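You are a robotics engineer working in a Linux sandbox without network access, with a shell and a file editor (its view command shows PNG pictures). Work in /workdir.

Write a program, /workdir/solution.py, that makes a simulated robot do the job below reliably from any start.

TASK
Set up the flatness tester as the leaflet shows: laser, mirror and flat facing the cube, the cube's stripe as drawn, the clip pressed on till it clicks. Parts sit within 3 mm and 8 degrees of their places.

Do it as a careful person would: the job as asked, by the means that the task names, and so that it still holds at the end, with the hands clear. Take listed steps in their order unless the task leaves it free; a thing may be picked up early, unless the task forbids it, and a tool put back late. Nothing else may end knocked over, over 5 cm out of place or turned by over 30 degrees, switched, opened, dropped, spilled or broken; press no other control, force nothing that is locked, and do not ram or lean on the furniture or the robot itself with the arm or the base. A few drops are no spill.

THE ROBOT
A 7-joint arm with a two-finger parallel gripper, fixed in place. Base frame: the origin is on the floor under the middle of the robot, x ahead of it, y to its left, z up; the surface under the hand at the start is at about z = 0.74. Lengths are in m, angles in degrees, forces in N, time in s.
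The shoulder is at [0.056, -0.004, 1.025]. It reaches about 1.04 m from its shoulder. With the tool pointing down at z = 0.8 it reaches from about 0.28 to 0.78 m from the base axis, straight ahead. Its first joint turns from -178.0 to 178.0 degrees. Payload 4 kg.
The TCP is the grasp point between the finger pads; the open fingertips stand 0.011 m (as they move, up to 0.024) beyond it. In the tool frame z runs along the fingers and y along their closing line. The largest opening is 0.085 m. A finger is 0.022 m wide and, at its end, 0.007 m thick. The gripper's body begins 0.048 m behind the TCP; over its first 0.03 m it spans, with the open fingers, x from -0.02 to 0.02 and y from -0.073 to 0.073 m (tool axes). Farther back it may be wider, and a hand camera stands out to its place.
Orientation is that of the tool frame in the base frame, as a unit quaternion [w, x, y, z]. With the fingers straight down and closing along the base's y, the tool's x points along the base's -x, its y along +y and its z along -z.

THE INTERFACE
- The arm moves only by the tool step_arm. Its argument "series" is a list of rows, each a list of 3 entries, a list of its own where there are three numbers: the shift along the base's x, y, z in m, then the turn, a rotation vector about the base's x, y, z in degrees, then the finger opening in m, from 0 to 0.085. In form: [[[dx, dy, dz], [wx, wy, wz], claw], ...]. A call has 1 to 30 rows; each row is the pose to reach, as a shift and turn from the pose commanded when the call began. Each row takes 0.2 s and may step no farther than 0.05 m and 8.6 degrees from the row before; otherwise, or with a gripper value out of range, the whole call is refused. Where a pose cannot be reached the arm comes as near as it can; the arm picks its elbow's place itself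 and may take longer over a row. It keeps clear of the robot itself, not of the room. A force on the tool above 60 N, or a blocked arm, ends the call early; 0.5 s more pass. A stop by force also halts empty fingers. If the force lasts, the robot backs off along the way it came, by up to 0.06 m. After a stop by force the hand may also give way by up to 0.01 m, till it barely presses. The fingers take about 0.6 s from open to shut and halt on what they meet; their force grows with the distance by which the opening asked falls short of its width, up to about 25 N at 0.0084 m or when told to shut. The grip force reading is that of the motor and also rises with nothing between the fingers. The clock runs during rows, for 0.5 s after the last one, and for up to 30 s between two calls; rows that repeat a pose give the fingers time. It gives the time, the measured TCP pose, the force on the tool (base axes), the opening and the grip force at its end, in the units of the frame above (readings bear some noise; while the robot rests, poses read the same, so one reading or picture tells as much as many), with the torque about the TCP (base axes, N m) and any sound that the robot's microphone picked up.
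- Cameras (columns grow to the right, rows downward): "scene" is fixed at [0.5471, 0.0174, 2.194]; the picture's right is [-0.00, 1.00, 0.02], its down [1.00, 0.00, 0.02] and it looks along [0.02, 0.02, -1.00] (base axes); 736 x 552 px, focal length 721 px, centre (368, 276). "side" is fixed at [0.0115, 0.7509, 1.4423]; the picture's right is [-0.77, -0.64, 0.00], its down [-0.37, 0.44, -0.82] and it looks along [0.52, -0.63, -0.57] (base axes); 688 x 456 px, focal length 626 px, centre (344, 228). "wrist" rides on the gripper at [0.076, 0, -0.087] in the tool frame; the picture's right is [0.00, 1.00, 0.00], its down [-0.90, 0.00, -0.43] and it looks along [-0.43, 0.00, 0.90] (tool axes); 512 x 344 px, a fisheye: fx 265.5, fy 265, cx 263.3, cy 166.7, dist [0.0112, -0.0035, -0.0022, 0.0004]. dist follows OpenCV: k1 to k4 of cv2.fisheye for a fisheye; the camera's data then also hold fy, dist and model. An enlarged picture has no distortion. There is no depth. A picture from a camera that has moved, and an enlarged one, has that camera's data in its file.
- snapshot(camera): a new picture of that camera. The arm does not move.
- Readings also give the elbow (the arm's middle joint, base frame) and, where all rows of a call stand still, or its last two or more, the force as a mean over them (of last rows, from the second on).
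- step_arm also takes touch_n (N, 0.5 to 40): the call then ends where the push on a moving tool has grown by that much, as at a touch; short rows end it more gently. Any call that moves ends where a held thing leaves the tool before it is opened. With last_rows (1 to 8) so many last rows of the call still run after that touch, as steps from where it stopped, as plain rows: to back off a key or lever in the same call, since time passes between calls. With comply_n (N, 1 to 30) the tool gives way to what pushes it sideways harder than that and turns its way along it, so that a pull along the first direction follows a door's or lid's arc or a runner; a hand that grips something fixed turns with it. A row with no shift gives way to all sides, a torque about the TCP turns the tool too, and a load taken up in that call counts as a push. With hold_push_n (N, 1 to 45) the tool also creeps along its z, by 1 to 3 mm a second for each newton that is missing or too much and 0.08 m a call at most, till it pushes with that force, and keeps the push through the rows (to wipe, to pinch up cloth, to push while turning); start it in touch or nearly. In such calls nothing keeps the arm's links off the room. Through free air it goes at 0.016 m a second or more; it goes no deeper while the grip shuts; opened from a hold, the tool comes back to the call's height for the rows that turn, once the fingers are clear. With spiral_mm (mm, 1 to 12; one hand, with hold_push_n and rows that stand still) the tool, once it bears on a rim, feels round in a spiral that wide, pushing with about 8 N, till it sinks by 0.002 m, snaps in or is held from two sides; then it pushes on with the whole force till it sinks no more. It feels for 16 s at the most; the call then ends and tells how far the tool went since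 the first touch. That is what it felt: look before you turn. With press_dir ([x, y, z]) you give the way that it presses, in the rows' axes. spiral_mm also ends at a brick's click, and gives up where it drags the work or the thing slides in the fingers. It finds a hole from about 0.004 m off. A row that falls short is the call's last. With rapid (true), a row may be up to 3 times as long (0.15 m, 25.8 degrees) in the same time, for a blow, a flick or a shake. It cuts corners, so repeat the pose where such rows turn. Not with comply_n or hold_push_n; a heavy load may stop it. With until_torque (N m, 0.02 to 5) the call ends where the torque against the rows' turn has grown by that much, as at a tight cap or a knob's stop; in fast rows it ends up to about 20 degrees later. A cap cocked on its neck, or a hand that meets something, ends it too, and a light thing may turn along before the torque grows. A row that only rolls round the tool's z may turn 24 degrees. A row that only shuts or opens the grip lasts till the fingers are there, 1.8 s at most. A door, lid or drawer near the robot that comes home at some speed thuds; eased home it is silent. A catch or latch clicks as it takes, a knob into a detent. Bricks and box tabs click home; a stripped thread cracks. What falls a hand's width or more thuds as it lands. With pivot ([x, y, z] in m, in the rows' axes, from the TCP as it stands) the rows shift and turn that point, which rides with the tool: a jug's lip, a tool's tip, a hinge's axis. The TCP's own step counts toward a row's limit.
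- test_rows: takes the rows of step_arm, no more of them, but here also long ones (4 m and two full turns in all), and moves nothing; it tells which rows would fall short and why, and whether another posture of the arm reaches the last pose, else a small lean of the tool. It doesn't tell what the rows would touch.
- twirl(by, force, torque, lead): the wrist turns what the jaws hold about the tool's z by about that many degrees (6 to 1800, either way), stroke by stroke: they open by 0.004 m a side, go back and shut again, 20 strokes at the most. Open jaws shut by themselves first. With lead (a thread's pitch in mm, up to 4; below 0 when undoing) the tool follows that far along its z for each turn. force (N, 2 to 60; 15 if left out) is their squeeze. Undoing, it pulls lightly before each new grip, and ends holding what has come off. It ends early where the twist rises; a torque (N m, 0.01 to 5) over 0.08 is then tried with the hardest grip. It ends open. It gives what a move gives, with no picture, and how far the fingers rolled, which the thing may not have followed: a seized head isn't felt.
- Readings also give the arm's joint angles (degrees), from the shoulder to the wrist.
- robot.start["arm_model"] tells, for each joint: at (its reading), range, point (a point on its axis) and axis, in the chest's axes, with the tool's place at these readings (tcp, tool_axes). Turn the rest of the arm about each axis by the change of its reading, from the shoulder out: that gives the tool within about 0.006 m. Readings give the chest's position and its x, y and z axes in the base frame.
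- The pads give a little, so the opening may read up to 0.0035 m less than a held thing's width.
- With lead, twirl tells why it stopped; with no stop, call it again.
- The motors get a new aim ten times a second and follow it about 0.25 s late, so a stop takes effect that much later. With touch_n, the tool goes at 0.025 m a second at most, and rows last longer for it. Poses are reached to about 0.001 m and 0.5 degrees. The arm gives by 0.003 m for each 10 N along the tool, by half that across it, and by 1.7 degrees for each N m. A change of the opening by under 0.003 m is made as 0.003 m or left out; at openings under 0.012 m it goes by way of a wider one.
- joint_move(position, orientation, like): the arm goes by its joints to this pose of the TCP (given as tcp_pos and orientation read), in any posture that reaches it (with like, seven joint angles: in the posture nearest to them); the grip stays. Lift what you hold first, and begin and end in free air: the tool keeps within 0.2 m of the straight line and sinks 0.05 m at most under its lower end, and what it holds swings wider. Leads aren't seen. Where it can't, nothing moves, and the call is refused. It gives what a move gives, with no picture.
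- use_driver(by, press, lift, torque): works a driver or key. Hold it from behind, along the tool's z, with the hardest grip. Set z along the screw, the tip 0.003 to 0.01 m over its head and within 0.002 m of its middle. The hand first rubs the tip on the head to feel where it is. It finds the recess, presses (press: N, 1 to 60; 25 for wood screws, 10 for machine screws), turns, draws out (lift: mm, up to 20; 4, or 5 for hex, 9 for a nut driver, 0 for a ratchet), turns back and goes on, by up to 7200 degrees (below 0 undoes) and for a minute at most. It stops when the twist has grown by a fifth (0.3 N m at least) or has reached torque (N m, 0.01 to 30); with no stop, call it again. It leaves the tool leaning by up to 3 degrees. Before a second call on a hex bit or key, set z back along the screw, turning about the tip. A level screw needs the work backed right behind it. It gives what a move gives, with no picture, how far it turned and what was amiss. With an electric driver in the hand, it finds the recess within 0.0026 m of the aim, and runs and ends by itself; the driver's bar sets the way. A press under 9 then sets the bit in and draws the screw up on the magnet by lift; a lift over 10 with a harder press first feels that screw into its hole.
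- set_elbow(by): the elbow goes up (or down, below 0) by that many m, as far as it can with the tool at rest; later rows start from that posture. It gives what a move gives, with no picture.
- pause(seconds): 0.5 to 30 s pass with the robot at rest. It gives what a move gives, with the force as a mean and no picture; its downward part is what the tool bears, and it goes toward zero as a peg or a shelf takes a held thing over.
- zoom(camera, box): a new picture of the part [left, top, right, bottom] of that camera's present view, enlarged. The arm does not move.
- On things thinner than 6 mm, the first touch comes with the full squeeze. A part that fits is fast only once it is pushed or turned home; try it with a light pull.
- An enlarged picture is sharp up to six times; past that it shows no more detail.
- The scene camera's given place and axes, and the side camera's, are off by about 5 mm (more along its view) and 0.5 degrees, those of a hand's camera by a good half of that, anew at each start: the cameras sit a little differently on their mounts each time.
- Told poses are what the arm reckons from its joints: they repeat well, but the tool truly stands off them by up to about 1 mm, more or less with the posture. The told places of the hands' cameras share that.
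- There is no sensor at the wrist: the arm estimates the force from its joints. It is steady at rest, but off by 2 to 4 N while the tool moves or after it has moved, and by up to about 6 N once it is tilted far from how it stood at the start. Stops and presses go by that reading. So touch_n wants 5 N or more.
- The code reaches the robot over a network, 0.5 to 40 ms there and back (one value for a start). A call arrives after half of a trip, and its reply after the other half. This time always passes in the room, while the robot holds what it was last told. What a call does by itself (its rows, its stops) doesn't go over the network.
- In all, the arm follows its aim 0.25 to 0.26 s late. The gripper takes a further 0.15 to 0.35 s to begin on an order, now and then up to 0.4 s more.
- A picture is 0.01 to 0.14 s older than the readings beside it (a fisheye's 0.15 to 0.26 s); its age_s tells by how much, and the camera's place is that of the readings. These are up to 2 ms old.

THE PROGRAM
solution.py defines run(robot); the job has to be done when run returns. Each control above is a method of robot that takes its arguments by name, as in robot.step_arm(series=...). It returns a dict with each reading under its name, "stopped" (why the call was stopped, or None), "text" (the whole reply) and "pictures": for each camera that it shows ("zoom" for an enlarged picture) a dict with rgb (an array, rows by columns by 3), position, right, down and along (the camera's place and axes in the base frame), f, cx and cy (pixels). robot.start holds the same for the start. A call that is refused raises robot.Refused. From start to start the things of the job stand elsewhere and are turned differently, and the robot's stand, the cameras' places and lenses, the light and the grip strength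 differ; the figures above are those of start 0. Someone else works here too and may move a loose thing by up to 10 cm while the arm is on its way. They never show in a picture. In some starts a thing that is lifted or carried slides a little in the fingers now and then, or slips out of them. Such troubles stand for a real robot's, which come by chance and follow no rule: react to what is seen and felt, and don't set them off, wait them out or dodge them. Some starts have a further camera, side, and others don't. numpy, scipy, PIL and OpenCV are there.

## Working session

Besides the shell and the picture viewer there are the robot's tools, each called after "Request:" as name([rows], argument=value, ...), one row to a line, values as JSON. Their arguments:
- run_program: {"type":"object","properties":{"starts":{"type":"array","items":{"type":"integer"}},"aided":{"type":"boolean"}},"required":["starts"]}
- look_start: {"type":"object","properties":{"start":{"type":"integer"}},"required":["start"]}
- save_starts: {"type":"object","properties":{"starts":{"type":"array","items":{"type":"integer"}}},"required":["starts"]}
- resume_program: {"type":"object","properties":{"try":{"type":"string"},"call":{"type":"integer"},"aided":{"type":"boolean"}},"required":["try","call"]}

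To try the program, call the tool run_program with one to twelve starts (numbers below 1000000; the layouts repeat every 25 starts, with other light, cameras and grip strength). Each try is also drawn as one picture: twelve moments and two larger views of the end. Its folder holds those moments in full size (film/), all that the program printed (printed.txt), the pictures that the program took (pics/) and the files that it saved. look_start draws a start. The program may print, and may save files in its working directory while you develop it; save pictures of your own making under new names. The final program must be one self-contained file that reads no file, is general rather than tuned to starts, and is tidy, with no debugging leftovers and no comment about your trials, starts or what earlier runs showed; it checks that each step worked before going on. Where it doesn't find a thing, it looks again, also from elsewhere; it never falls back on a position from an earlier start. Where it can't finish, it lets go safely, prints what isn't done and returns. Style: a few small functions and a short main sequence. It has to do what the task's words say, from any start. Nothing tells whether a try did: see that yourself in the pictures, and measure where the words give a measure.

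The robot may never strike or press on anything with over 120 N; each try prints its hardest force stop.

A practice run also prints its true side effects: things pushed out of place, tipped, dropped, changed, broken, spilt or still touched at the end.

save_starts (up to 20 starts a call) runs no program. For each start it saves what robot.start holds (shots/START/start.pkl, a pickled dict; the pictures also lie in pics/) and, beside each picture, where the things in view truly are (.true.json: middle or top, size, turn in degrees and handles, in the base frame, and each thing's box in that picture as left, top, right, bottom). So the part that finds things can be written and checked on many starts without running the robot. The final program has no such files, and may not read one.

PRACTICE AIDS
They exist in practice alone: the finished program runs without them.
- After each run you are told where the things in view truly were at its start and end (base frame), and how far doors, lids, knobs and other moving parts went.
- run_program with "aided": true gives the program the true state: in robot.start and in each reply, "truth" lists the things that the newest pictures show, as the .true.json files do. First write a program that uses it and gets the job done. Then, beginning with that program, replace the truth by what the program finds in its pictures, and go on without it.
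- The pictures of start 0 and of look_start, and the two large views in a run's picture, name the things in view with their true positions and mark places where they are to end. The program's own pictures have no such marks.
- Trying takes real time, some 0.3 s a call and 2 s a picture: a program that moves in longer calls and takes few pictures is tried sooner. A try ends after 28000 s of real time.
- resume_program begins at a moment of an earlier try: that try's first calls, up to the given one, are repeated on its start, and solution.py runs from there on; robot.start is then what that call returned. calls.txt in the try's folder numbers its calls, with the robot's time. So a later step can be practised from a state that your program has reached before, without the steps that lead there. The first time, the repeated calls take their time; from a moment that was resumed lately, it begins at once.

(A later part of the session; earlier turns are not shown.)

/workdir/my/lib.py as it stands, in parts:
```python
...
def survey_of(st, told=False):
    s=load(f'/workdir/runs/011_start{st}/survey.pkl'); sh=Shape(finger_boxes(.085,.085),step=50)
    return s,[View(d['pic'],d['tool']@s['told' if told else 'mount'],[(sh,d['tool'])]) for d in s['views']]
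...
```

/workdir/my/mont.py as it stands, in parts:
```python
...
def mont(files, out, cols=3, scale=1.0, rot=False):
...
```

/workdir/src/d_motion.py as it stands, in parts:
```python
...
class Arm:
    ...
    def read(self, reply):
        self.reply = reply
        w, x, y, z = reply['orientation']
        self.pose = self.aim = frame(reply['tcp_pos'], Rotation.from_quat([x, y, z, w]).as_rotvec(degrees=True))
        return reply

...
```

```bash
cd /workdir; cat src/c_plan.py src/d_motion.py
```

```text
# ---------------------------------------------------------------- the hand and the room it needs

SHOULDER = np.array([.06, 0, 1.025])
UPPER_ARM, FOREARM, HAND_LENGTH = .4208, .3143, .3096
CAMERA = np.array([.076, 0, -.087])
HAND_BODY = [box((-40, 40), (-44, 44), (-190, -76)), box((-45, 45), (-45, 45), (-330, -190)),
             box((60, 92), (-15, 15), (-118, -79)), box((90, 103), (-15, 15), (-118, -88)),
             box((40, 88), (-50, 50), (-170, -118)), box((-61, -37), (-26, 26), (-135, -74))]
FINGERS_DOWN = np.diag([-1., 1, -1, 1])
MARGIN = .005                                        # between an open finger and the part


def tool_pose(position, heading, pitch=0., roll=0.):
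    return frame(position, (0, 0, heading)) @ frame(turn=(0, pitch, 0)) @ frame(turn=(roll, 0, 0)) @ FINGERS_DOWN


def tool_angles(pose):
    """Heading, pitch and roll of a tool pose."""
    return Rotation.from_matrix((pose @ FINGERS_DOWN)[:3, :3]).as_euler('ZYX', degrees=True)


def bearing(point):
    return np.degrees(np.arctan2(point[1] - SHOULDER[1], point[0] - SHOULDER[0]))


def tip_length(width):
    """How far the fingertips stand beyond the TCP at this opening."""
    return np.sqrt(.0575 ** 2 - (width / 2 - .0057) ** 2) - .033


def finger_boxes(width, opening):
    """The room that the fingers take between two openings, and the palm, in the tool frame (mm)."""
    inner, outer, tip = 500 * width, 500 * opening, 1000 * tip_length(width)
    finger = [box((-11, 11), (inner, outer + 8), (tip - 12, tip)), box((-11, 11), (inner, outer + 13), (tip - 38, tip - 10)),
              box((-20, 20), (inner, outer + 33), (-78, 1000 * tip_length(opening) - 35))]
    return [b for link in finger for b in mirrored(link, 1)] + [box((-20, 20), (-66, 66), (-95, -48))]


def hand_points(width, opening):
    """Points all over the hand's surface, closest together at the fingertips."""
    points = []
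    for corners in finger_boxes(width, opening) + HAND_BODY:
        low, high = corners.min(0), corners.max(0)
        step = 4.5 if high[2] > 0 else 9 if high[2] > -40 else 15
        grid = box(*(np.linspace(a, b, int(np.ceil((b - a) / step)) + 1) for a, b in zip(low, high)))
        points.append(grid[((grid == low) | (grid == high)).any(1)])
    return np.vstack(points) / 1000


def posture(tools):
    """For tool poses, with the elbow up: the wrist's distance from the shoulder, its bend and its roll."""
    x, z = tools[..., :3, 0], tools[..., :3, 2]
    arm = tools[..., :3, 3] - HAND_LENGTH * z - SHOULDER
    reach, ahead = norm(arm, axis=-1), unit(arm)
    slant = np.arccos(np.clip((reach ** 2 + FOREARM ** 2 - UPPER_ARM ** 2) / (2 * reach * FOREARM), -1, 1))[..., None]
    forearm = np.cos(slant) * ahead - np.sin(slant) * unit(UP - ahead[..., 2:] * ahead)
    bend = np.degrees(np.arccos(np.clip(dot(forearm, z), -1, 1)))
    return reach, bend, np.degrees(np.arctan2(dot(np.cross(x, forearm), z), dot(x, forearm)))


def strain(tools):
    """How awkward tool poses are for the arm; infinite where it can't take them."""
    reach, bend, roll = posture(tools)
    cost = (np.maximum(reach - .70, 0) / .015 + np.maximum(abs(roll) - 140, 0) / 15
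            + np.maximum(35 - bend, 0) / 10 + np.maximum(bend - 105, 0) / 5)
    return np.where((reach < .729) & (reach > .27) & (bend > 15) & (bend < 114) & (abs(roll) < 168), cost, np.inf)


class Ground:
    """A map of how high things stand on the bench."""
    ORIGIN, CELL, SIZE = np.array([.1, -.8]), .002, (550, 850)

    def __init__(self, heights):
        self.heights, self.widened = heights, {}

    @classmethod
    def cells(cls, points):
        return np.clip(np.rint((points[..., :2] - cls.ORIGIN) / cls.CELL).astype(int), 0, np.array(cls.SIZE) - 1)

    @classmethod
    def cover(cls, points):
        mask = np.zeros(cls.SIZE, np.uint8)
        return cv2.fillConvexPoly(mask, cv2.convexHull(cls.cells(points)[:, ::-1].astype(np.int32)), 1) > 0

    def overlap(self, points, margin):
        """How far sets of points must rise to be above all that stands within `margin` of them."""
        if margin not in self.widened:
            size = 2 * round(margin / self.CELL) + 1
            self.widened[margin] = cv2.dilate(self.heights, cv2.getStructuringElement(cv2.MORPH_ELLIPSE, (size, size)))
        cells = self.cells(points)
        return (self.widened[margin][cells[..., 0], cells[..., 1]] - points[..., 2]).max(-1)


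# ---------------------------------------------------------------- grasps

def grasps_across(part, axis):
    """Tool poses, in the part's frame, that close along one of its axes, and a cost for each."""
    shape, closing = part.shape, np.eye(3)[axis]
    width, sides = (shape.high - shape.low)[axis], []
    for face in (shape.low[axis] + .0003, shape.high[axis] - .0003):
        grid = box(*([face] if k == axis else np.arange(shape.low[k] + .0007, shape.high[k], .0015) for k in range(3)))
        sides.append(grid[shape.contains(grid)] - shape.middle)
    tips = box(np.arange(-36, 37, 4), [0], np.arange(-16, 20, 2)) / 1000
    poses, costs = [], []
    for angle in range(0, 360, 5):
        tool = frame(shape.middle, closing * angle) @ np.r_[np.c_[np.roll(np.eye(3), axis - 1, 0), np.zeros(3)], [[0, 0, 0, 1]]]
        faces = [side @ tool[:3, :3] for side in sides]
        under = [(abs(f[:, 0] - tips[:, :1]) < .0105) & (f[:, 2] < tips[:, 2:] - .001) & (f[:, 2] > tips[:, 2:] - .037)
                 for f in faces]
        area = 2.25 * np.minimum(under[0].sum(1), under[1].sum(1))
        off_centre = abs(under[0] @ faces[0][:, 0]) / np.maximum(under[0].sum(1), 1)
        behind = tips[:, 2] - carry(inv(tool), shape.corners)[:, 2].min()
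        for k in np.flatnonzero((area > 40) & (behind < .045)):
            grasp = tool @ frame(tips[k] - UP * tip_length(width))
            poses += [grasp, grasp @ np.diag([-1., -1, 1, 1])]
            costs += [150 / area[k] + off_centre[k] / .015 + abs(tips[k, 0]) / .03 + part.grip_cost[axis]] * 2
    return poses, costs


class Grasps:
    """All the ways to grip a part."""

    def __init__(self, part):
        found = [grasps_across(part, axis) for axis in range(3)]
        self.poses, self.costs = np.array(sum((f[0] for f in found), [])), np.array(sum((f[1] for f in found), []))
        self.axes = np.repeat(range(3), [len(f[0]) for f in found])
        self.widths = part.shape.high - part.shape.low
        self.points = [hand_points(width, min(width + 2 * MARGIN, .085)) for width in self.widths]

    def arm_costs(self, pose):
        tools = pose @ self.poses
        lean = np.degrees(np.arccos(np.clip(-tools[:, 2, 2], -1, 1)))
        usable = (lean < 58) & (abs(tools[:, 2, 1]) < .6)
        costs = np.full(len(tools), np.inf)
        tools = tools[usable]
        costs[usable] = (lean[usable] / 28) ** 2 + strain(tools) + strain(raised(tools, .04)) / 2
        return costs

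    def room_cost(self, k, pose, ground):
        return crowding(ground, carry(pose @ self.poses[k], self.points[self.axes[k]]))

    def best(self, poses, ground, tool, beat):
        """The cheapest grasp that suits these poses of the part, coming from this tool pose: its cost and index."""
        turning = .3 * (1 - self.poses[:, :3, 0] @ (inv(poses[0]) @ tool)[:3, 0])
        costs, best = self.costs + turning + sum(self.arm_costs(pose) for pose in poses), (beat, None)
        for k in np.argsort(costs):
            cost = costs[k]
            if cost >= best[0]:
                break
            for pose in poses:
                cost += self.room_cost(k, pose, ground) if cost < best[0] else 0
            best = min(best, (cost, k), key=lambda choice: choice[0])
        return best


def crowding(ground, points):
    """How tight the room is for the hand; infinite where it would touch something."""
    if ground.overlap(points, .002) > -.002:
        return np.inf
    return .7 * (ground.overlap(points, .006) > -.004) + .5 * (ground.overlap(points[points[:, 2] > TABLE + .05], .016) > -.012)


# ---------------------------------------------------------------- the arm

class Arm:
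    """The robot's moves and pictures, in terms of poses."""

    def __init__(self, robot):
        self.robot, self.opening = robot, .085
        self.read(robot.start)
        self.lens = robot.start['pictures']['wrist']
        self.mount = inv(self.pose) @ camera_pose(self.lens)

    def read(self, reply):
        self.reply = reply
        w, x, y, z = reply['orientation']
        self.pose = self.aim = frame(reply['tcp_pos'], Rotation.from_quat([x, y, z, w]).as_rotvec(degrees=True))
        return reply

    def follow(self, poses, **options):
        """One call through these poses; gives why it was stopped, if it was."""
        rows = [[*(v.tolist() for v in gap(self.aim, pose)), self.opening] for pose in poses]
        stopped = self.read(self.robot.step_arm(series=rows, **options))['stopped']
        shift, turn = gap(self.pose, poses[-1])
        if not stopped and norm(self.reply['force']) > 8:
            self.aim = poses[-1]
        elif not stopped and norm(shift) < .003 and norm(turn) < 1.5:
            self.aim = nudged(self.pose, .7 * shift, .7 * turn)     # the arm rests a little off its aim
        return stopped

    def slide(self, goal, step=.02, **options):
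        """A short straight move."""
        shift, turn = gap(self.aim, goal)
        n = int(min(max(norm(shift) / step, norm(turn) / 6) + 1, 29))
        return self.follow([nudged(self.aim, shift * k / n, turn * k / n) for k in range(1, n + 1)] + [goal], **options)

    def grip(self, opening):
        self.opening = float(np.clip(opening, 0, .085))
        self.follow([self.aim] * 2)
        return self.reply['grip_width']

    def leg(self, start, goal, roll):
        """Rows from one pose to another that turn the way the wrist, now at `roll`, can go."""
        a, b = tool_angles(start), tool_angles(goal)
        expected = posture(goal)[2] - roll + bearing(goal[:3, 3]) - bearing(start[:3, 3])
        turn = np.r_[expected + wrap(b[0] - a[0] - expected), b[1:] - a[1:]]
        shift = goal[:3, 3] - start[:3, 3]
        n = int(max(norm(shift) / .042, norm(turn) / 7.5)) + 1
        return [tool_pose(start[:3, 3] + shift * k / n, *(a + turn * k / n)) for k in range(1, n + 1)]

    def route(self, goal, ground, points, radius):
        """Up, across and down, turning no farther out than `radius`; gives a cost and the rows."""
        def drawn_in(pose):
            out = (pose[:3, 3] - SHOULDER) * (1, 1, 0)
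            return nudged(pose, -unit(out) * max(norm(out) - radius, 0))

        def rows(stops):
            rolls = [self.reply['joint angles'][6]] * 3 + [posture(stop)[2] for stop in stops[3:]]
            return [row for a, b, roll in zip(stops, stops[1:], rolls) if norm(a - b) > 1e-4 for row in self.leg(a, b, roll)]

        def stops(height):
            across = [raised(pose, height - pose[2, 3]) for pose in (self.pose, drawn_in(self.pose), drawn_in(goal), goal)]
            return [self.pose, *across, goal]

        level = np.array(rows(stops(TABLE))[:] + [goal])
        height = max(level[:, 2, 3] + ground.overlap(carry(level, points), .016)) + .012
        path = rows(stops(max(height, min(self.pose[2, 3], goal[2, 3])))) or [goal]
        reach, bend, _ = posture(np.array(path))
        return height + .002 * len(path) + (reach.max() > .732) + (bend.max() > 116) + .1 * (bend.min() < 12), path

    def travel(self, goal, ground, points):
        """Goes to a pose, keeping these points of the hand and its load clear of the ground."""
        path = min((self.route(goal, ground, points, radius) for radius in (1, .64, .56, .48)), key=lambda r: r[0])[1]
        while path:
            leg, path = path[:29], path[29:]
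            stopped = self.follow(leg + leg[-1:] * (not path))
            shift, turn = gap(self.pose, leg[-1])
            if stopped or norm(shift) > .004 or norm(turn) > 2.5:
                raise Trouble(stopped or 'the arm fell short')

    def elbow_up(self, goal):
        """Goes by the joints to a pose in free air, in the posture that the planning takes for granted."""
        x, y, z, w = Rotation.from_matrix(goal[:3, :3]).as_quat()
        like = [bearing(goal[:3, 3]), 10, 0, 90, 0, 50, float(posture(goal)[2])]
        self.read(self.robot.joint_move(position=goal[:3, 3].tolist(), orientation=[w, x, y, z], like=like))

    def fingers(self):
        width = self.reply['grip_width']
        return Shape(finger_boxes(width, width), step=50), self.pose

    def view(self, picture):
        return View(picture, self.pose @ self.mount, [self.fingers()])

    def snapshot(self):
        return self.view(self.robot.snapshot(camera='wrist')['pictures']['wrist'])

    def zoom(self, points):
        """An enlarged picture of the hand camera that takes in these points."""
        pixels = View(self.lens, self.pose @ self.mount).project(points)
        size = np.array(self.lens['rgb'].shape[1::-1])
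        half = np.clip(np.ptp(pixels, axis=0).max() / 2 + 3, 43, 150)
        middle = np.clip((pixels.min(0) + pixels.max(0)) / 2, half, size - half)
        return self.view(self.robot.zoom(camera='wrist', box=np.r_[middle - half, middle + half].tolist())['pictures']['zoom'])
```

```bash
cd /workdir; cat src/e_bench.py src/f_survey.py src/g_task.py
```

```text
# ---------------------------------------------------------------- the bench

class Bench:
    """What is known of the things on the bench."""

    def __init__(self):
        self.board, self.block = Part('board', BOARD), Part('slotted block', BLOCK)
        self.parts = leaflet_steps(self.board)
        self.clutter = np.full(Ground.SIZE, TABLE, np.float32)

    def things(self, *but):
        return [(p.shape, p.pose) for p in (self.board, self.block, *self.parts) if p.pose is not None and p not in but]

    def ground(self, *but):
        solids = [carry(pose, solid) for shape, pose in self.things(*but) for solid in shape.solids]
        if self.board.pose is not None:
            solids += [carry(self.board.pose, ring(pin + UP * 24, 3, n=6) / 1000) for pin in PINS]
        heights = self.clutter.copy()
        for solid in solids:
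            np.maximum(heights, solid[:, 2].max(), out=heights, where=Ground.cover(solid))
        return Ground(heights)

    def shift(self, part, pose):
        """Gives a part a new pose; what is fitted to it goes along."""
        for rider in self.parts:
            if rider.fitted and rider.host is part:
                self.shift(rider, pose @ inv(part.pose) @ rider.pose)
        part.pose = pose


def station(radius, azimuth, pitch):
    """A tool pose from which the camera looks down on the bench."""
    pose = tool_pose((0, 0, 0), 180 + azimuth, pitch)
    return nudged(pose, carry(spin(azimuth), np.array([radius, 0, TABLE + .4])) - carry(pose, CAMERA))


STATIONS = [station(radius, azimuth, pitch) for radius, pitch, azimuths in (
    (.44, 25, (27, -17)), (.56, 25, (-30, 5, 40)), (.66, 30, (45, 20, -5, -32)), (.77, 30, (-32, -14, 4, 22, 40)))
    for azimuth in azimuths]


def viewpoint(point, distance, like, ground, hand):
    """A tool pose, turned much like the given one, that has the point in clear sight beyond the fingers."""
    tools = np.array([tool_pose(point, heading, pitch) @ frame((-.012, 0, -distance))
                      for heading in range(0, 360, 10) for pitch in range(-40, 61, 10)])
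    sights = unit(point - carry(tools, CAMERA[None])[:, 0])
    slant = np.degrees(np.arccos(-sights[:, 2]))
    turn = np.degrees(Rotation.from_matrix(tools[:, :3, :3] @ like[:3, :3].T).magnitude())
    cost = strain(tools) + turn / 30 + (np.maximum(abs(slant - 30) - 10, 0) / 12) ** 2
    lines = point - sights[:, None] * np.linspace(.06, .2, 8)[:, None]
    cost += 5 * (ground.overlap(lines, .016) > 0) + 50 * (ground.overlap(carry(tools, hand), .016) > -.015)
    if cost.min() > 50 and distance < .3:
        return viewpoint(point, distance + .04, like, ground, hand)
    return tools[cost.argmin()]


def camera_error(sightings):
    """From (camera pose, board pose) pairs: the turn and shift of the camera that make them agree, and the board's pose."""
    first = sightings[0][1]

    def unpack(x):
        return frame(x[:3] / 1000, x[3:6]), spin(x[6], x[7], x[8], TABLE + x[9] / 1000)

    def misfit(x):
        fix, board = unpack(x)
        off = [carry(camera @ fix @ inv(camera) @ seen, BOARD.corners) - carry(board, BOARD.corners) for camera, seen in sightings]
        return np.r_[1000 * np.ravel(off), x[:3] / 4, x[3:6], x[9]]

    start = np.r_[np.zeros(6), np.degrees(np.arctan2(first[1, 0], first[0, 0])), first[:2, 3], 0]
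    return unpack(least_squares(misfit, start, loss='soft_l1').x)


# ---------------------------------------------------------------- the survey

class Overhead:
    """A view's sharp edges as if seen straight down from its eye, to be laid on the map at any height."""
    PIXEL, SIZE = .0015, 760

    def __init__(self, view):
        self.eye, n = view.eye, self.SIZE
        level = View({'rgb': None, 'f': (self.eye[2] - TABLE) / self.PIXEL, 'cx': n / 2, 'cy': n / 2},
                     frame(self.eye, unit(np.array([1., 1, 0])) * 180))
        source = view.project(self.eye + level.rays(np.dstack(np.mgrid[:n, :n][::-1]))).astype(np.float32)
        free = np.pad(np.ones(np.array(view.rgb.shape[:2]) - 2, np.uint8), 1)
        for shape, at in view.blinds:
            for solid in shape.solids:
                cv2.fillConvexPoly(free, cv2.convexHull(view.project(carry(at, solid)).astype(np.int32)), 0)
        valid = cv2.remap(cv2.erode(free, np.ones((7, 7))), source, None, cv2.INTER_NEAREST).astype(np.float32)
        slopes = np.dstack(gradients(cv2.remap(view.rgb, source, None, cv2.INTER_LINEAR)))
        sharp = np.maximum(norm(slopes, axis=2) - .9 * norm(cv2.GaussianBlur(slopes, (0, 0), 2.5), axis=2), 0)
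        edges = cv2.GaussianBlur(unit(slopes) * (valid * sharp / np.hypot(sharp, .08))[..., None], (0, 0), .6)
        self.layer = np.dstack([edges, dot(edges, edges), valid])

    def placing(self, z):
        """The affine map from the map's cells to the layer's pixels, for things at this height."""
        pixel = self.PIXEL * (self.eye[2] - z) / (self.eye[2] - TABLE)
        return np.c_[np.eye(2) * Ground.CELL / pixel, ((Ground.ORIGIN - self.eye[:2]) / pixel + self.SIZE / 2 - .5)[::-1]]


def edge_points(views):
    """Points on the edges of things: where the views agree best when laid over each other at a height."""
    overheads, points = [Overhead(view) for view in views], []
    for z in TABLE + np.arange(-.003, .28, .003):
        total = np.zeros(Ground.SIZE + (8,), np.float32)
        for overhead in overheads:
            total += cv2.warpAffine(overhead.layer, overhead.placing(z), Ground.SIZE[::-1], flags=cv2.INTER_LINEAR | cv2.WARP_INVERSE_MAP)
        count = total[..., 7]
        shared = np.einsum('ijk,ijk->ij', total[..., :6], total[..., :6]) - total[..., 6]
        score = cv2.GaussianBlur(shared / (count * (count - 1) + 2), (0, 0), .7) * (count > 2.5)
        cells = np.argwhere(score > .2)
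        points.append(np.c_[Ground.ORIGIN + cells * Ground.CELL, np.full(len(cells), z), score[tuple(cells.T)]])
    points = np.vstack(points)
    wins, seen = np.zeros((2, len(points)))
    for overhead in overheads:
        pixels = (points[:, :2] - overhead.eye[:2]) * (overhead.eye[2] - TABLE) / (overhead.eye[2] - points[:, 2:3])
        pixels = tuple(np.clip(pixels / Overhead.PIXEL + Overhead.SIZE / 2, 0, Overhead.SIZE - 1).astype(int).T)
        best = np.zeros((Overhead.SIZE,) * 2, np.float32)
        np.maximum.at(best, pixels, points[:, 3])
        valid = overhead.layer[pixels][:, 7]
        wins, seen = wins + valid * (points[:, 3] > .88 * cv2.dilate(best, np.ones((3, 3)))[pixels]), seen + valid
    return np.c_[points, wins, seen]


def best_views(views, point, radius):
    """The views that show the surroundings of a point, the sharpest and fullest first."""
    around, rated = point + ring((0, 0, 0), radius, n=12), []
    for view in views:
        shown = view.shows(view.project(around))
        for shape, at in view.blinds:
            shown &= ~shape.hides(carry(inv(at), around), carry(inv(at), view.eye))
        rated += [(norm(point - view.eye) / shown.mean() ** 2, view)] if shown.mean() > .5 else []
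    return [view for _, view in sorted(rated, key=lambda r: r[0])]


def support(views, shape, pose, others):
    """A pose fitted to the best few views, and how well these agree with it."""
    best = best_views(views, carry(pose, shape.middle), shape.radius)[:4]
    if not best:
        return 0., pose
    pose = fit(best[0], shape, pose, LYING, others, shape.radius / 12)[0]
    return sum(fit(view, shape, pose, LYING / 20, others, 0)[1] for view in best) / (len(best) + .3), pose


def hunt(views, shape, rests, places, span, others, keep):
    """Tries resting poses round each of these places; gives the best supported ones, best first."""
    matches, distinct = [], []
    for x, y, z in places:
        for view in best_views(views, np.array([x, y, z + shape.middle[2]]), shape.radius + span / 2)[:1]:
            matches += search(view, shape, [frame((x, y, z - TABLE)) @ rest for rest in rests], span)[:6]
    for _, pose in sorted(matches, key=lambda match: -match[0]):
        if len(distinct) < keep and sum(norm(carry(pose, shape.middle) - carry(p, shape.middle)) < .02 for p in distinct) < 2:
            distinct.append(pose)
    return sorted((support(views, shape, pose, others) for pose in distinct), key=lambda found: -found[0])


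# ---------------------------------------------------------------- the job

SURE = .5                                            # the agreement at which a fit is believed
HOVER = .028                                         # above the rim, where a part is lined up with its place


class Job:
    def __init__(self, robot):
        self.arm, self.bench = Arm(robot), Bench()
        self.held, self.in_hand, self.grasp_sets = None, None, {}

    def grasps(self, part):
        if part.shape not in self.grasp_sets:
            self.grasp_sets[part.shape] = Grasps(part)
        return self.grasp_sets[part.shape]

    def hand(self):
        points = hand_points(*sorted((self.arm.reply['grip_width'], self.arm.opening or self.arm.reply['grip_width'])))
        return np.vstack([points, carry(self.in_hand, self.held.shape.points[::3])]) if self.held else points

    def go(self, goal):
        self.arm.travel(goal, self.bench.ground(self.held), self.hand())

    def look(self, part, like, distance=.075):
        self.go(viewpoint(part.centre(), distance, like, self.bench.ground(), self.hand()))
        corners = carry(part.pose, part.shape.corners)
        return self.arm.zoom(np.vstack([corners + step for step in box(*[(-.006, .006)] * 3)]))

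    def calibrate(self):
        board, sightings = self.bench.board, []
        for heading, pitch, distance in ((90, 20, .24), (90, 0, .12), (180, 30, .2), (180, 0, .12), (270, 0, .12), (270, 20, .24)):
            view = self.look(board, tool_pose((0, 0, 0), bearing(board.centre()) + heading, pitch), distance)
            pose, score = measure(view, BOARD, [board.pose @ spin(turn) for turn in (-1.5, 0, 1.5)], .015, 2 * LOOSE)
            if score > SURE:
                sightings.append((view.pose, pose))
        if len(sightings) < 3:
            raise Trouble('the board is not where it was seen')
        fix, pose = camera_error(sightings)
        self.arm.mount = self.arm.mount @ fix
        self.bench.shift(board, pose)

    def inspect(self, part, like):
        view = self.look(part, like)
        guesses = [nudged(part.pose, turn=UP * turn, about=part.shape.middle) for turn in (-8, -4, 0, 4, 8)]
        pose, score = measure(view, part.shape, guesses, .008, LYING, self.bench.things(part))
        if score < SURE:
            raise Trouble(f'the {part.name} is not where it was seen')
        self.bench.shift(part, pose)

    def plan(self, part):
        """The grasp to use and the pose to take the part to: its place or, failing that, a free spot."""
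        grasps, ground = self.grasps(part), self.bench.ground(part)

        def direct(start, beat):
            choice = (beat, None, None)
            for goal in part.goals():
                cost, k = grasps.best([start, goal], ground, self.arm.pose, choice[0])
                choice = choice if k is None else (cost, k, goal)
            return choice

        best = (*direct(part.pose, np.inf), True)
        if best[0] > 8:
            for spot in free_spots(part, ground):
                rest = direct(spot, 14)[0] + 3
                cost, k = grasps.best([part.pose, spot], ground, self.arm.pose, best[0] - rest)
                best = best if k is None else (cost + rest, k, spot, False)
        if best[1] is None:
            raise Trouble(f'there is no room to grip the {part.name}')
        return best[1:]

    def pick(self, part, k):
        grasps = self.grasps(part)
        width, tool = grasps.widths[grasps.axes[k]], part.pose @ grasps.poses[k]
        self.arm.opening = min(width + 2 * MARGIN, .085)
        lowest = carry(tool, grasps.points[grasps.axes[k]])[:, 2].min()
        self.go(raised(tool, carry(part.pose, part.shape.corners)[:, 2].max() + .008 - lowest))
        if self.arm.slide(tool, step=.005, touch_n=10):
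            raise Trouble(f'the fingers met something at the {part.name}')
        self.held, self.in_hand = part, inv(self.arm.pose) @ part.pose
        if not -.0045 < self.arm.grip(0) - width < .002:
            raise Trouble(f'the fingers missed the {part.name}')
        if self.arm.slide(raised(self.arm.aim, .02), step=.011):
            raise Trouble(f'the {part.name} did not come up')

    def measure_held(self, view):
        part, tool = self.held, self.arm.pose
        guesses = [nudged(tool @ self.in_hand, turn=tool[:3, 1] * turn, about=part.shape.middle) for turn in (-8, -4, 0, 4, 8)]
        pose, score = measure(view, part.shape, guesses, .006, LOOSE, normal=tool[:3, 0])
        if score < SURE:
            raise Trouble(f'the {part.name} is not in the hand as it was')
        self.in_hand, part.pose = inv(tool) @ pose, pose

    def line_up(self, goal):
        """Holds the part over its place, measures both, and gives the place anew."""
        part, host = self.held, self.held.host
        on_host = inv(host.pose) @ goal
        self.go(raised(goal, part.depth + HOVER) @ inv(self.in_hand))
        around = carry(goal, box((-.03, .03), (-.03, .03), [0]))
        view = self.arm.zoom(np.vstack([carry(self.arm.pose @ self.in_hand, 1.2 * part.shape.corners), around]))
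        self.measure_held(view)
        others, focus = self.bench.things(host), (carry(goal, np.zeros(3)), .045)
        if host.shape is BOARD:
            pose, score = measure(view, BOARD_CLOSE, [host.pose], .006, np.r_[.003, .003, .0005, .03, .03, .3], others, focus=focus)
            score = min(score, 1.5 * agreement(view, BOARD, pose, others))
        else:
            pose, score = measure(view, host.shape, [host.pose], .006, LYING / 3, others)
        if score < SURE:
            raise Trouble(f'the {host.name} is not where it was seen')
        self.bench.shift(host, levelled(pose, about=on_host[:3, 3]))
        return host.pose @ on_host

    def insert(self, goal):
        part = self.held
        for _ in range(3):
            goal = self.line_up(goal)
            tool = goal @ inv(self.in_hand)
            self.arm.slide(raised(tool, part.depth + .004))
            self.arm.slide(raised(tool, -.0005), step=.002, touch_n=8)
            if self.arm.pose[2, 3] - tool[2, 3] < (.008 if part.shape is CLIP else .002):
                return self.release()
            self.arm.slide(raised(self.arm.pose, part.depth), step=.008)
        raise Trouble(f'the {part.name} will not go in')

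    def set_down(self, spot):
        self.go(raised(spot, .02) @ inv(self.in_hand))
        self.measure_held(self.arm.zoom(carry(self.arm.pose @ self.in_hand, 1.3 * self.held.shape.corners)))
        tool = spot @ inv(self.in_hand)
        self.arm.slide(raised(tool, .004))
        self.arm.slide(raised(tool, -.0005), step=.002, touch_n=8)
        self.release()

    def release(self):
        part, self.held = self.held, None
        part.pose = self.arm.pose @ self.in_hand
        self.arm.grip(self.arm.reply['grip_width'] + 2 * MARGIN + .001)
        self.arm.slide(raised(self.arm.aim, .024), step=.013)

    def install(self, part):
        for _ in range(4):
            self.inspect(part, part.pose @ self.grasps(part).poses[self.plan(part)[0]])
            k, target, final = self.plan(part)
            self.pick(part, k)
            if final:
                self.insert(target)
                self.inspect(part, self.arm.pose)
                part.fitted = True
                return
            self.set_down(target)


def levelled(pose, about):
    """An upright pose without its slight tilt."""
    return nudged(pose, turn=np.degrees(np.cross(pose[:3, 2], UP)), about=about)


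def resting(shape, up, yaw, x, y, floor=TABLE):
    """The shape lying on the floor with this axis of its own upward and its middle over x, y."""
    pose = spin(yaw) @ frame(turn=Rotation.align_vectors([UP], [up])[0].as_rotvec(degrees=True))
    middle = carry(pose, shape.middle)
    return nudged(pose, (x - middle[0], y - middle[1], floor - carry(pose, shape.corners)[:, 2].min()))


def free_spots(part, ground):
    """Poses on open parts of the table, in easy reach, where a part can be gripped afresh."""
    room = ndimage.distance_transform_edt(ground.heights < TABLE + .003) * Ground.CELL
    places = np.dstack(np.mgrid[:room.shape[0], :room.shape[1]]) * Ground.CELL + Ground.ORIGIN
    merit = np.minimum(room, .09) - abs(norm(places, axis=2) - .5) / 5 - norm(places - part.centre()[:2], axis=2) / 30
    x, y = places[np.unravel_index(np.where(places[..., 0] > .36, merit, -1).argmax(), room.shape)]
    return [resting(part.shape, UP, yaw, x, y) for yaw in range(0, 360, 20)]
```

```bash
cd /workdir; for f in dbg aid r1 r2 r3 lib t6 t7 mont; do echo "#### $f"; cat my/$f.py; done; ls runs/011_start1 runs/008_start0 | head -80; ls shots | head -30
```

```text
#### dbg


# ======== dev logging
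import time as _t, pickle as _pk, sys as _sys
np.set_printoptions(precision=2, suppress=True, linewidth=200)
_T0 = _t.time(); _N = [0]; _LOG = []
_OUT = open('log.txt', 'w')
def _p(*a): print('[%4d]' % (_t.time() - _T0), *a, flush=True, file=_OUT)
def _ps(P): return '%s %s' % (np.round(P[:3, 3] * 1000, 1), np.round(Rotation.from_matrix(P[:3, :3]).as_euler('ZYX', degrees=True), 1))
_follow = Arm.follow
def follow(self, poses, **o):
    r = _follow(self, poses, **o); s, t = gap(poses[-1], self.pose); R = self.reply
    extra = [l for l in R['text'].split('\n') if l.split(':')[0] not in ('mean force', "joints allow a turn about the tool's z of", 'clock','tcp_pos','orientation','force','wrist_torque','grip_width','finger_force','joint angles','elbow','chest position','chest axes')]
    _p('   mv%d' % len(poses), np.round(self.pose[:3, 3] * 1000, 1), np.round(tool_angles(self.pose)).astype(int), 'e', np.round(s * 1000, 1), '%.1f' % norm(t), 'F', R['force'], 'w%.1f' % (R['grip_width'] * 1000), 'J', np.round(R['joint angles']).astype(int), 't%d' % R['clock'], o or '', [l[:110] for l in extra] or '')
    return r
Arm.follow = follow
_NAMES = {id(v): k for k, v in list(globals().items()) if isinstance(v, Shape)}
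def _draw(view, shape, pose, others, name):
    im = cv2.resize(np.ascontiguousarray(view.rgb[..., ::-1]), None, fx=1.5, fy=1.5, interpolation=cv2.INTER_CUBIC)
    im = np.clip(255 * (im / 255.) ** .7, 0, 255).astype(np.uint8)
    seen, px, n = view.outline(shape, pose, others)
    ok = np.abs(edge_offsets(view, px, n, 3)) < max(.8, .00017 / view.pixel_size(pose[:3, 3]))
    for p, o in zip(px, ok): cv2.circle(im, tuple(np.rint(((p + .5) * 1.5 - .5) * 16).astype(int)), 14, (0, 255, 0) if o else (0, 0, 255), -1, cv2.LINE_AA, 4)
    cv2.imwrite(name, im)
_fit = fit
def fit(view, shape, start, slack, others, reach):
    pose, score = _fit(view, shape, start, slack, others, reach)
    caller = _sys._getframe(1).f_code.co_name
    if caller != '<genexpr>': _note(caller, view, shape, start, pose, score, others)
    return pose, score
def _note(caller, view, shape, start, pose, score, others):
    _N[0] += 1; nm = _NAMES.get(id(shape), '?')
    d = carry(pose, shape.middle) - carry(start, shape.middle)
    _p(' fit#%d' % _N[0], caller, nm, 'score %.2f' % score, _ps(pose), 'moved', np.round(d * 1000, 1), np.round(gap(start, pose)[1], 1))
    _draw(view, shape, pose, others, 'f%03d_%s_%s.jpg' % (_N[0], caller, nm))
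    _LOG.append(dict(n=_N[0], caller=caller, name=nm, pic=view.picture, cam=view.pose, start=start, pose=pose, score=score, others=[(_NAMES.get(id(s)), p) for s, p in others], blinds=[(s.solids, p) for s, p in view.blinds]))
_measure = measure
def measure(view, shape, guesses, span, slack, others=(), **k):
    pose, score = _measure(view, shape, guesses, span, slack, others, **k)
    _note(_sys._getframe(1).f_code.co_name, view, shape, guesses[len(guesses) // 2], pose, score, others)
    return pose, score
def _trace(cls, *names):
    for name in names:
        def make(f, name):
            def g(self, *a, **k):
                _p(name.upper(), *[x.name for x in a if isinstance(x, Part)])
                return f(self, *a, **k)
            return g
        setattr(cls, name, make(getattr(cls, name), name))
_trace(Job, *[n for n in ('pick', 'insert', 'set_down', 'release', 'install', 'calibrate', 'press', 'survey', 'recover') if hasattr(Job, n)])
_plan = Job.plan
def plan(self, part):
    r = _plan(self, part); g = self.grasps(part); k = r[0]; gr = self.bench.ground(part)
    _p(' plan', part.name, 'axis', g.axes[k], 'costs %.1f' % g.costs[k], [('%.1f' % g.arm_costs(P)[k], g.room_cost(k, P, gr), np.round(tool_angles(P @ g.poses[k])).tolist()) for P in (part.pose, r[1])], 'tcp', np.round(g.poses[k][:3, 3] * 1000, 1), _ps(r[1]), r[2:])
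    return r
Job.plan = plan
def _save(): _pk.dump(_LOG, open('fits.pkl', 'wb'))
#### aid

def from_truth(bench, truth):
    by = {}
    for t in truth: by.setdefault(t['name'], []).append(t)
    def P(t, z=0): return spin(t['yaw'], t['centre'][0], t['centre'][1], TABLE + z)
    bench.board.pose = P(by['breadboard'][0])
    names = {'cradle': 'laser cradle', 'seat': 'cube seat', 'cube': 'splitter cube', 'laser': 'laser', 'clip': 'laser clip', 'flat': 'gold flat', 'mirror': 'green mirror', 'screen': 'white screen', 'lens': 'blue lens'}
    for p in bench.parts:
        t = by['slotted holder'].pop() if 'holder' in p.name else by[names[p.name]][0]
        p.pose = P(t, .005 if p.depth == .024 else 0)
        if p.name == 'laser': p.pose = p.pose @ frame((-.0035, 0, 0))
        if p.name == 'clip': p.pose = p.pose @ frame((0, 0, .009)) @ frame(turn=(0, 90, 0)) @ frame((0, 0, -.014))
    f = bench.parts[9].pose
    bench.block.pose = f @ frame((0, .057, -.005))
#### r1

def run(robot):
    job = Job(robot); arm, bench = job.arm, job.bench
    try:
        truth = robot.start['truth']
        truth = truth if isinstance(truth, list) else truth['things']
        from_truth(bench, truth)
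        arm.elbow_up(STATIONS[0]); _p(arm.reply['text'])
        views = []
        for s in STATIONS:
            job.go(s); v = arm.snapshot(); views.append(dict(pic=v.picture, tool=arm.pose))
        job.calibrate(); _p('fix', _ps(arm.mount), 'board', _ps(bench.board.pose))
        _pk.dump(dict(views=views, mount=arm.mount, truth=truth), open('survey.pkl', 'wb'))
        for part in bench.parts:
            job.install(part)
    except Trouble as e:
        _p('TROUBLE', e)
    finally:
        _save()
#### r2

def run(robot):
    job = Job.__new__(Job)
    arm = Arm.__new__(Arm); arm.robot = robot; arm.opening = .03
    arm.read(robot.pause(seconds=.5))
    arm.slide(raised(arm.pose, .04)); arm.grip(0)
    _p(arm.reply['text'])
    top = tool_pose((.550, .038, .805 + tip_length(0) + .006), 180)
    for p in np.array_split(np.array(arm.leg(arm.pose, raised(top, .06), arm.reply['joint angles'][6])), 2): arm.follow(list(p))
    arm.slide(top); robot.snapshot(camera='wrist')
    arm.slide(raised(top, -.012), step=.001, touch_n=6)
    for i in range(14):
        arm.aim = arm.pose; arm.follow([raised(arm.pose, -.001)] * 2)
        if arm.reply['force'][2] > 40: break
    arm.slide(raised(top, .03)); robot.snapshot(camera='wrist')
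#### r3

def run(robot):
    job = Job(robot); arm, bench = job.arm, job.bench
    try:
        truth = robot.start['truth']
        truth = truth if isinstance(truth, list) else truth['things']
        t = [t for t in truth if t['name'] == 'breadboard'][0]
        bench.board.pose = spin(t['yaw'], t['centre'][0], t['centre'][1], TABLE)
        told = arm.mount
        arm.elbow_up(STATIONS[0])
        views = []
        for s in STATIONS:
            job.go(s); v = arm.snapshot(); views.append(dict(pic=v.picture, tool=arm.pose))
        bench.clutter[Ground.cells(np.array([t['centre'][0] + .13, 0]))[0]:] = TABLE + .1
        job.calibrate(); print('fix', _ps(arm.mount), 'board', _ps(bench.board.pose), [round(f['score'], 2) for f in _LOG])
    except Trouble as e:
        print('TROUBLE', e)
    finally:
        _pk.dump(dict(views=views, mount=arm.mount, told=told, board=bench.board.pose, truth=truth), open('survey.pkl', 'wb'))
        _save()
#### lib
import pickle,sys,time,json,glob
exec(''.join(open(f).read() for f in sorted(glob.glob('/workdir/src/*.py'))))
np.set_printoptions(precision=2, suppress=True, linewidth=200)
def ps(P): return '%s %s' % (np.round(P[:3, 3] * 1000, 1), np.round(Rotation.from_matrix(P[:3, :3]).as_euler('ZYX', degrees=True), 2))
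def load(p): return pickle.load(open(p,'rb'))
def view_of(f):
    return View(f['pic'],f['cam'],[(Shape([s*1000 for s in sol],step=50),p) for sol,p in f['blinds']])
def others_of(f): return [(globals()[n],p) for n,p in f['others'] if n]
def draw(view, shape, pose, others=(), k=1.5):
    im = cv2.resize(np.ascontiguousarray(view.rgb[..., ::-1]), None, fx=k, fy=k, interpolation=cv2.INTER_CUBIC)
    im = np.clip(255 * (im / 255.) ** .7, 0, 255).astype(np.uint8)
    seen, px, n = view.outline(shape, pose, others)
    ok = np.abs(edge_offsets(view, px, n, 3)) < max(.8, .00017 / view.pixel_size(pose[:3, 3]))
    for p, o in zip(px, ok): cv2.circle(im, tuple(np.rint(((p + .5) * k - .5) * 16).astype(int)), 14, (0, 255, 0) if o else (0, 0, 255), -1, cv2.LINE_AA, 4)
    return im
sys.path.insert(0,'/workdir/my')
from mont import mont
def survey_of(st, told=False):
    s=load(f'/workdir/runs/011_start{st}/survey.pkl'); sh=Shape(finger_boxes(.085,.085),step=50)
    return s,[View(d['pic'],d['tool']@s['told' if told else 'mount'],[(sh,d['tool'])]) for d in s['views']]
exec(open('/workdir/my/aid.py').read())
def hm_image(H,top=.12):
    im=cv2.applyColorMap(np.clip((H-TABLE)/top*255,0,255).astype(np.uint8),cv2.COLORMAP_TURBO); return im
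#### t6
exec(open('/workdir/my/lib.py').read())
import os
ims=[]
for st in map(int,sys.argv[2:]):
    if sys.argv[1]=='new':
        s,V=survey_of(st); t=time.time(); P=edge_points(V); print(st,len(P),time.time()-t); np.save(f'/tmp/P{st}.npy',P)
    P=np.load(f'/tmp/P{st}.npy')
    for keep in (P[:,4]>=.6*P[:,5],(P[:,4]>=.75*P[:,5])&(P[:,3]>.3)):
        Q=P[keep]; H=np.zeros(Ground.SIZE); np.maximum.at(H,tuple(Ground.cells(Q).T),Q[:,2])
        im=hm_image(H,.2); im[H==0]=0; ims.append(im[60:500,50:800])
mont(ims,'/workdir/my/m1.png',2,1.25)
#### t7
exec(open('/workdir/my/lib.py').read())
for st in map(int,sys.argv[1:]):
    s,V=survey_of(st); b=Bench(); from_truth(b,s['truth']); print('== start',st)
    P=np.load(f'/tmp/P{st}.npy') if 0 else None
    t=time.time(); _,V0=survey_of(st,True)
    r=hunt(V0,BOARD,[spin(y,0,0,TABLE) for y in range(0,360,5)],box((.45,.7),(-.25,0,.25),[TABLE]),.14,(),6)
    print('board',[('%.2f'%a,int(1000*norm(p[:3,3]-b.board.pose[:3,3])),int(wrap(gap(p,b.board.pose)[1][2]))) for a,p in r],'%.1f'%(time.time()-t))
    places=box(np.arange(.33,.95,.08),np.arange(-.48,.7,.08),[TABLE])
    for name,shape,up,sym in (('block',BLOCK,UP,180),('cradle',CRADLE,UP,180),('seat',SEAT,UP,90),('cube',CUBE,UP,180),('laser',LASER,UP,180),('clip',CLIP,(1,0,0),360),('holder',HOLDER,UP,180)):
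        t=time.time(); true=[p for p in [b.block]+b.parts if p.shape is shape]
        r=hunt(V,shape,[resting(shape,up,y,0,0) for y in range(0,sym,10)],places,.045,(),8+4*len(true))
        def lab(p):
            d=[(norm(carry(p,shape.middle)-q.centre()),q) for q in [b.block]+b.parts]; e,q=min(d,key=lambda x:x[0])
            if q.shape is shape and e<.012: return 'OK%d/%d'%(e*1000,min(norm(gap(p@spin(k),q.pose)[1]) for k in range(0,360,90 if shape is SEAT else 180)) if shape is not CLIP else np.degrees(np.arccos(min(1,p[:3,2]@q.pose[:3,2]))))
            return q.name[-6:] if e<.03 else '-'
        print(name,' '.join('%.2f:%s'%(a,lab(p)) for a,p in r[:5+2*len(true)]),'%.1fs'%(time.time()-t))
#### mont
import sys, cv2, numpy as np
def mont(files, out, cols=3, scale=1.0, rot=False):
    ims=[cv2.imread(f) if isinstance(f,str) else f for f in files]
    ims=[cv2.resize(i,None,fx=scale,fy=scale,interpolation=cv2.INTER_AREA if scale<1 else cv2.INTER_CUBIC) for i in ims]
    if rot: ims=[cv2.rotate(i,cv2.ROTATE_180) for i in ims]
    h=max(i.shape[0] for i in ims); w=max(i.shape[1] for i in ims)
    rows=(len(ims)+cols-1)//cols
    M=np.zeros((rows*h,cols*w,3),np.uint8)
    for k,i in enumerate(ims):
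        M[k//cols*h:k//cols*h+i.shape[0],k%cols*w:k%cols*w+i.shape[1]]=i
    cv2.imwrite(out,M)
if __name__=='__main__':
    mont(sys.argv[4:],sys.argv[1],int(sys.argv[2]),float(sys.argv[3]))
runs/008_start0:
calls.txt
f001_calibrate_BOARD.jpg
f002_calibrate_BOARD.jpg
f003_calibrate_BOARD.jpg
f004_calibrate_BOARD.jpg
f005_calibrate_BOARD.jpg
f006_calibrate_BOARD.jpg
f007_inspect_CRADLE.jpg
f008_measure_held_CRADLE.jpg
f009_line_up_BOARD_CLOSE.jpg
f010_inspect_CRADLE.jpg
f011_inspect_SEAT.jpg
f012_measure_held_SEAT.jpg
f013_line_up_BOARD_CLOSE.jpg
f014_inspect_SEAT.jpg
f015_inspect_CUBE.jpg
f016_measure_held_CUBE.jpg
f017_line_up_SEAT.jpg
f018_inspect_CUBE.jpg
f019_inspect_LASER.jpg
f020_measure_held_LASER.jpg
f021_line_up_CRADLE.jpg
f022_inspect_LASER.jpg
f023_inspect_CLIP.jpg
f024_measure_held_CLIP.jpg
f025_line_up_CRADLE.jpg
f026_inspect_CLIP.jpg
f027_inspect_HOLDER.jpg
f028_measure_held_HOLDER.jpg
f029_line_up_BOARD_CLOSE.jpg
f030_inspect_HOLDER.jpg
f031_inspect_HOLDER.jpg
f032_measure_held_HOLDER.jpg
f033_line_up_BOARD_CLOSE.jpg
f034_inspect_HOLDER.jpg
f035_inspect_HOLDER.jpg
f036_measure_held_HOLDER.jpg
f037_line_up_BOARD_CLOSE.jpg
f038_inspect_HOLDER.jpg
f039_inspect_HOLDER.jpg
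f040_measure_held_HOLDER.jpg
f041_line_up_BOARD_CLOSE.jpg
f042_inspect_HOLDER.jpg
f043_inspect_FACED_PLATE.jpg
f044_measure_held_FACED_PLATE.jpg
f045_line_up_HOLDER.jpg
f046_inspect_FACED_PLATE.jpg
f047_inspect_FACED_PLATE.jpg
f048_measure_held_FACED_PLATE.jpg
f049_line_up_HOLDER.jpg
f050_inspect_FACED_PLATE.jpg
f051_inspect_CLEAR_PLATE.jpg
f052_measure_held_CLEAR_PLATE.jpg
f053_line_up_HOLDER.jpg
f054_inspect_CLEAR_PLATE.jpg
f055_inspect_CLEAR_PLATE.jpg
f056_measure_held_CLEAR_PLATE.jpg
f057_line_up_HOLDER.jpg
f058_inspect_CLEAR_PLATE.jpg
film
film.png
fits.pkl
pics
printed.txt
solution.py
survey.pkl

runs/011_start1:
calls.txt
f001_calibrate_BOARD.jpg
f002_calibrate_BOARD.jpg
f003_calibrate_BOARD.jpg
f004_calibrate_BOARD.jpg
f005_calibrate_BOARD.jpg
f006_calibrate_BOARD.jpg
film
film.png
fits.pkl
log.txt
0
1
10
11
2
3
4
5
6
7
8
9
```

View /workdir/start0/pics/000_scene.png

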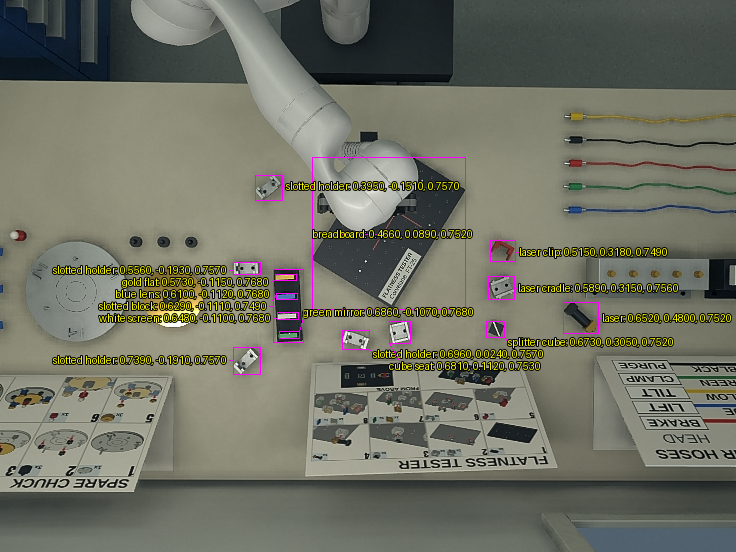

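View /workdir/start0/pics/000_side.png

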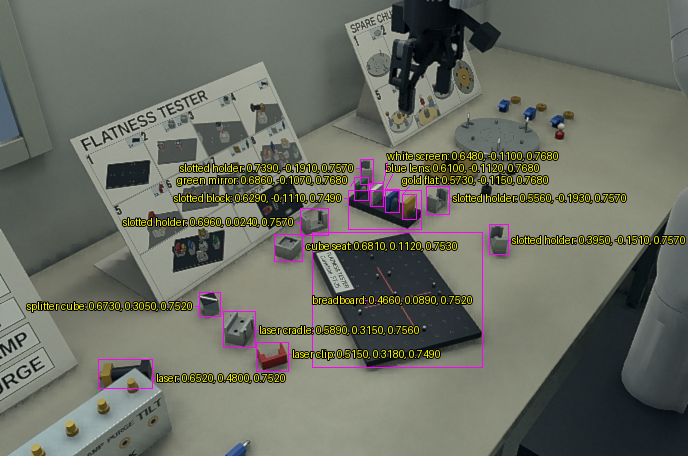

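```bash
cd /workdir; cat > my/t8.py <<'E'
exec(open('/workdir/my/lib.py').read())
for st in (1,4):
    s,V=survey_of(st)
    mont([v.rgb[...,::-1] for v in V],f'/workdir/my/m{1 if st==1 else 2}.png',4,.9)
    print([ (t['name'],t['centre'],t.get('size')) for t in s['truth']])
E
python3 my/t8.py
```

```text
[('breadboard', [0.676, -0.031, 0.752], [0.28, 0.19, 0.024]), ('slotted holder', [0.367, -0.133, 0.757], [0.048, 0.022, 0.034]), ('gold flat', [0.554, -0.244, 0.768], [0.036, 0.008, 0.046]), ('slotted holder', [0.736, -0.242, 0.757], [0.048, 0.022, 0.034]), ('blue lens', [0.592, -0.243, 0.768], [0.036, 0.008, 0.046]), ('slotted holder', [0.382, -0.231, 0.757], [0.048, 0.022, 0.034]), ('white screen', [0.63, -0.242, 0.768], [0.036, 0.008, 0.046]), ('slotted holder', [0.811, -0.398, 0.757], [0.048, 0.022, 0.034]), ('green mirror', [0.668, -0.241, 0.768], [0.036, 0.008, 0.046]), ('cube seat', [0.648, 0.281, 0.753], [0.036, 0.036, 0.026]), ('splitter cube', [0.482, 0.05, 0.752], [0.025, 0.025, 0.025]), ('laser cradle', [0.457, 0.28, 0.756], [0.038, 0.038, 0.032]), ('laser', [0.812, 0.232, 0.752], [0.071, 0.024, 0.024]), ('laser clip', [0.49, 0.148, 0.749], [0.018, 0.039, 0.028]), ('slotted block', [0.611, -0.243, 0.749], [0.05, 0.144, 0.018]), ('disk rest', [0.555, -0.405, 0.752], [0.022, 0.022, 0.024])]
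[('breadboard', [0.509, 0.029, 0.752], [0.28, 0.19, 0.024]), ('slotted holder', [0.782, -0.211, 0.757], [0.048, 0.022, 0.034]), ('gold flat', [0.573, -0.129, 0.768], [0.036, 0.008, 0.046]), ('slotted holder', [0.436, -0.138, 0.757], [0.048, 0.022, 0.034]), ('blue lens', [0.611, -0.133, 0.768], [0.036, 0.008, 0.046]), ('slotted holder', [0.735, 0.088, 0.757], [0.048, 0.022, 0.034]), ('white screen', [0.649, -0.138, 0.768], [0.036, 0.008, 0.046]), ('slotted holder', [0.735, -0.032, 0.757], [0.048, 0.022, 0.034]), ('green mirror', [0.686, -0.142, 0.768], [0.036, 0.008, 0.046]), ('cube seat', [0.41, 0.214, 0.753], [0.036, 0.036, 0.026]), ('splitter cube', [0.759, 0.185, 0.752], [0.025, 0.025, 0.025]), ('laser cradle', [0.68, 0.182, 0.756], [0.038, 0.038, 0.032]), ('laser', [0.609, 0.272, 0.752], [0.071, 0.024, 0.024]), ('laser clip', [0.808, 0.353, 0.749], [0.018, 0.039, 0.028]), ('blue plug', [0.483, 0.413, 0.747], [0.015, 0.015, 0.044]), ('green plug', [0.436, 0.413, 0.747], [0.015, 0.015, 0.044])]
```

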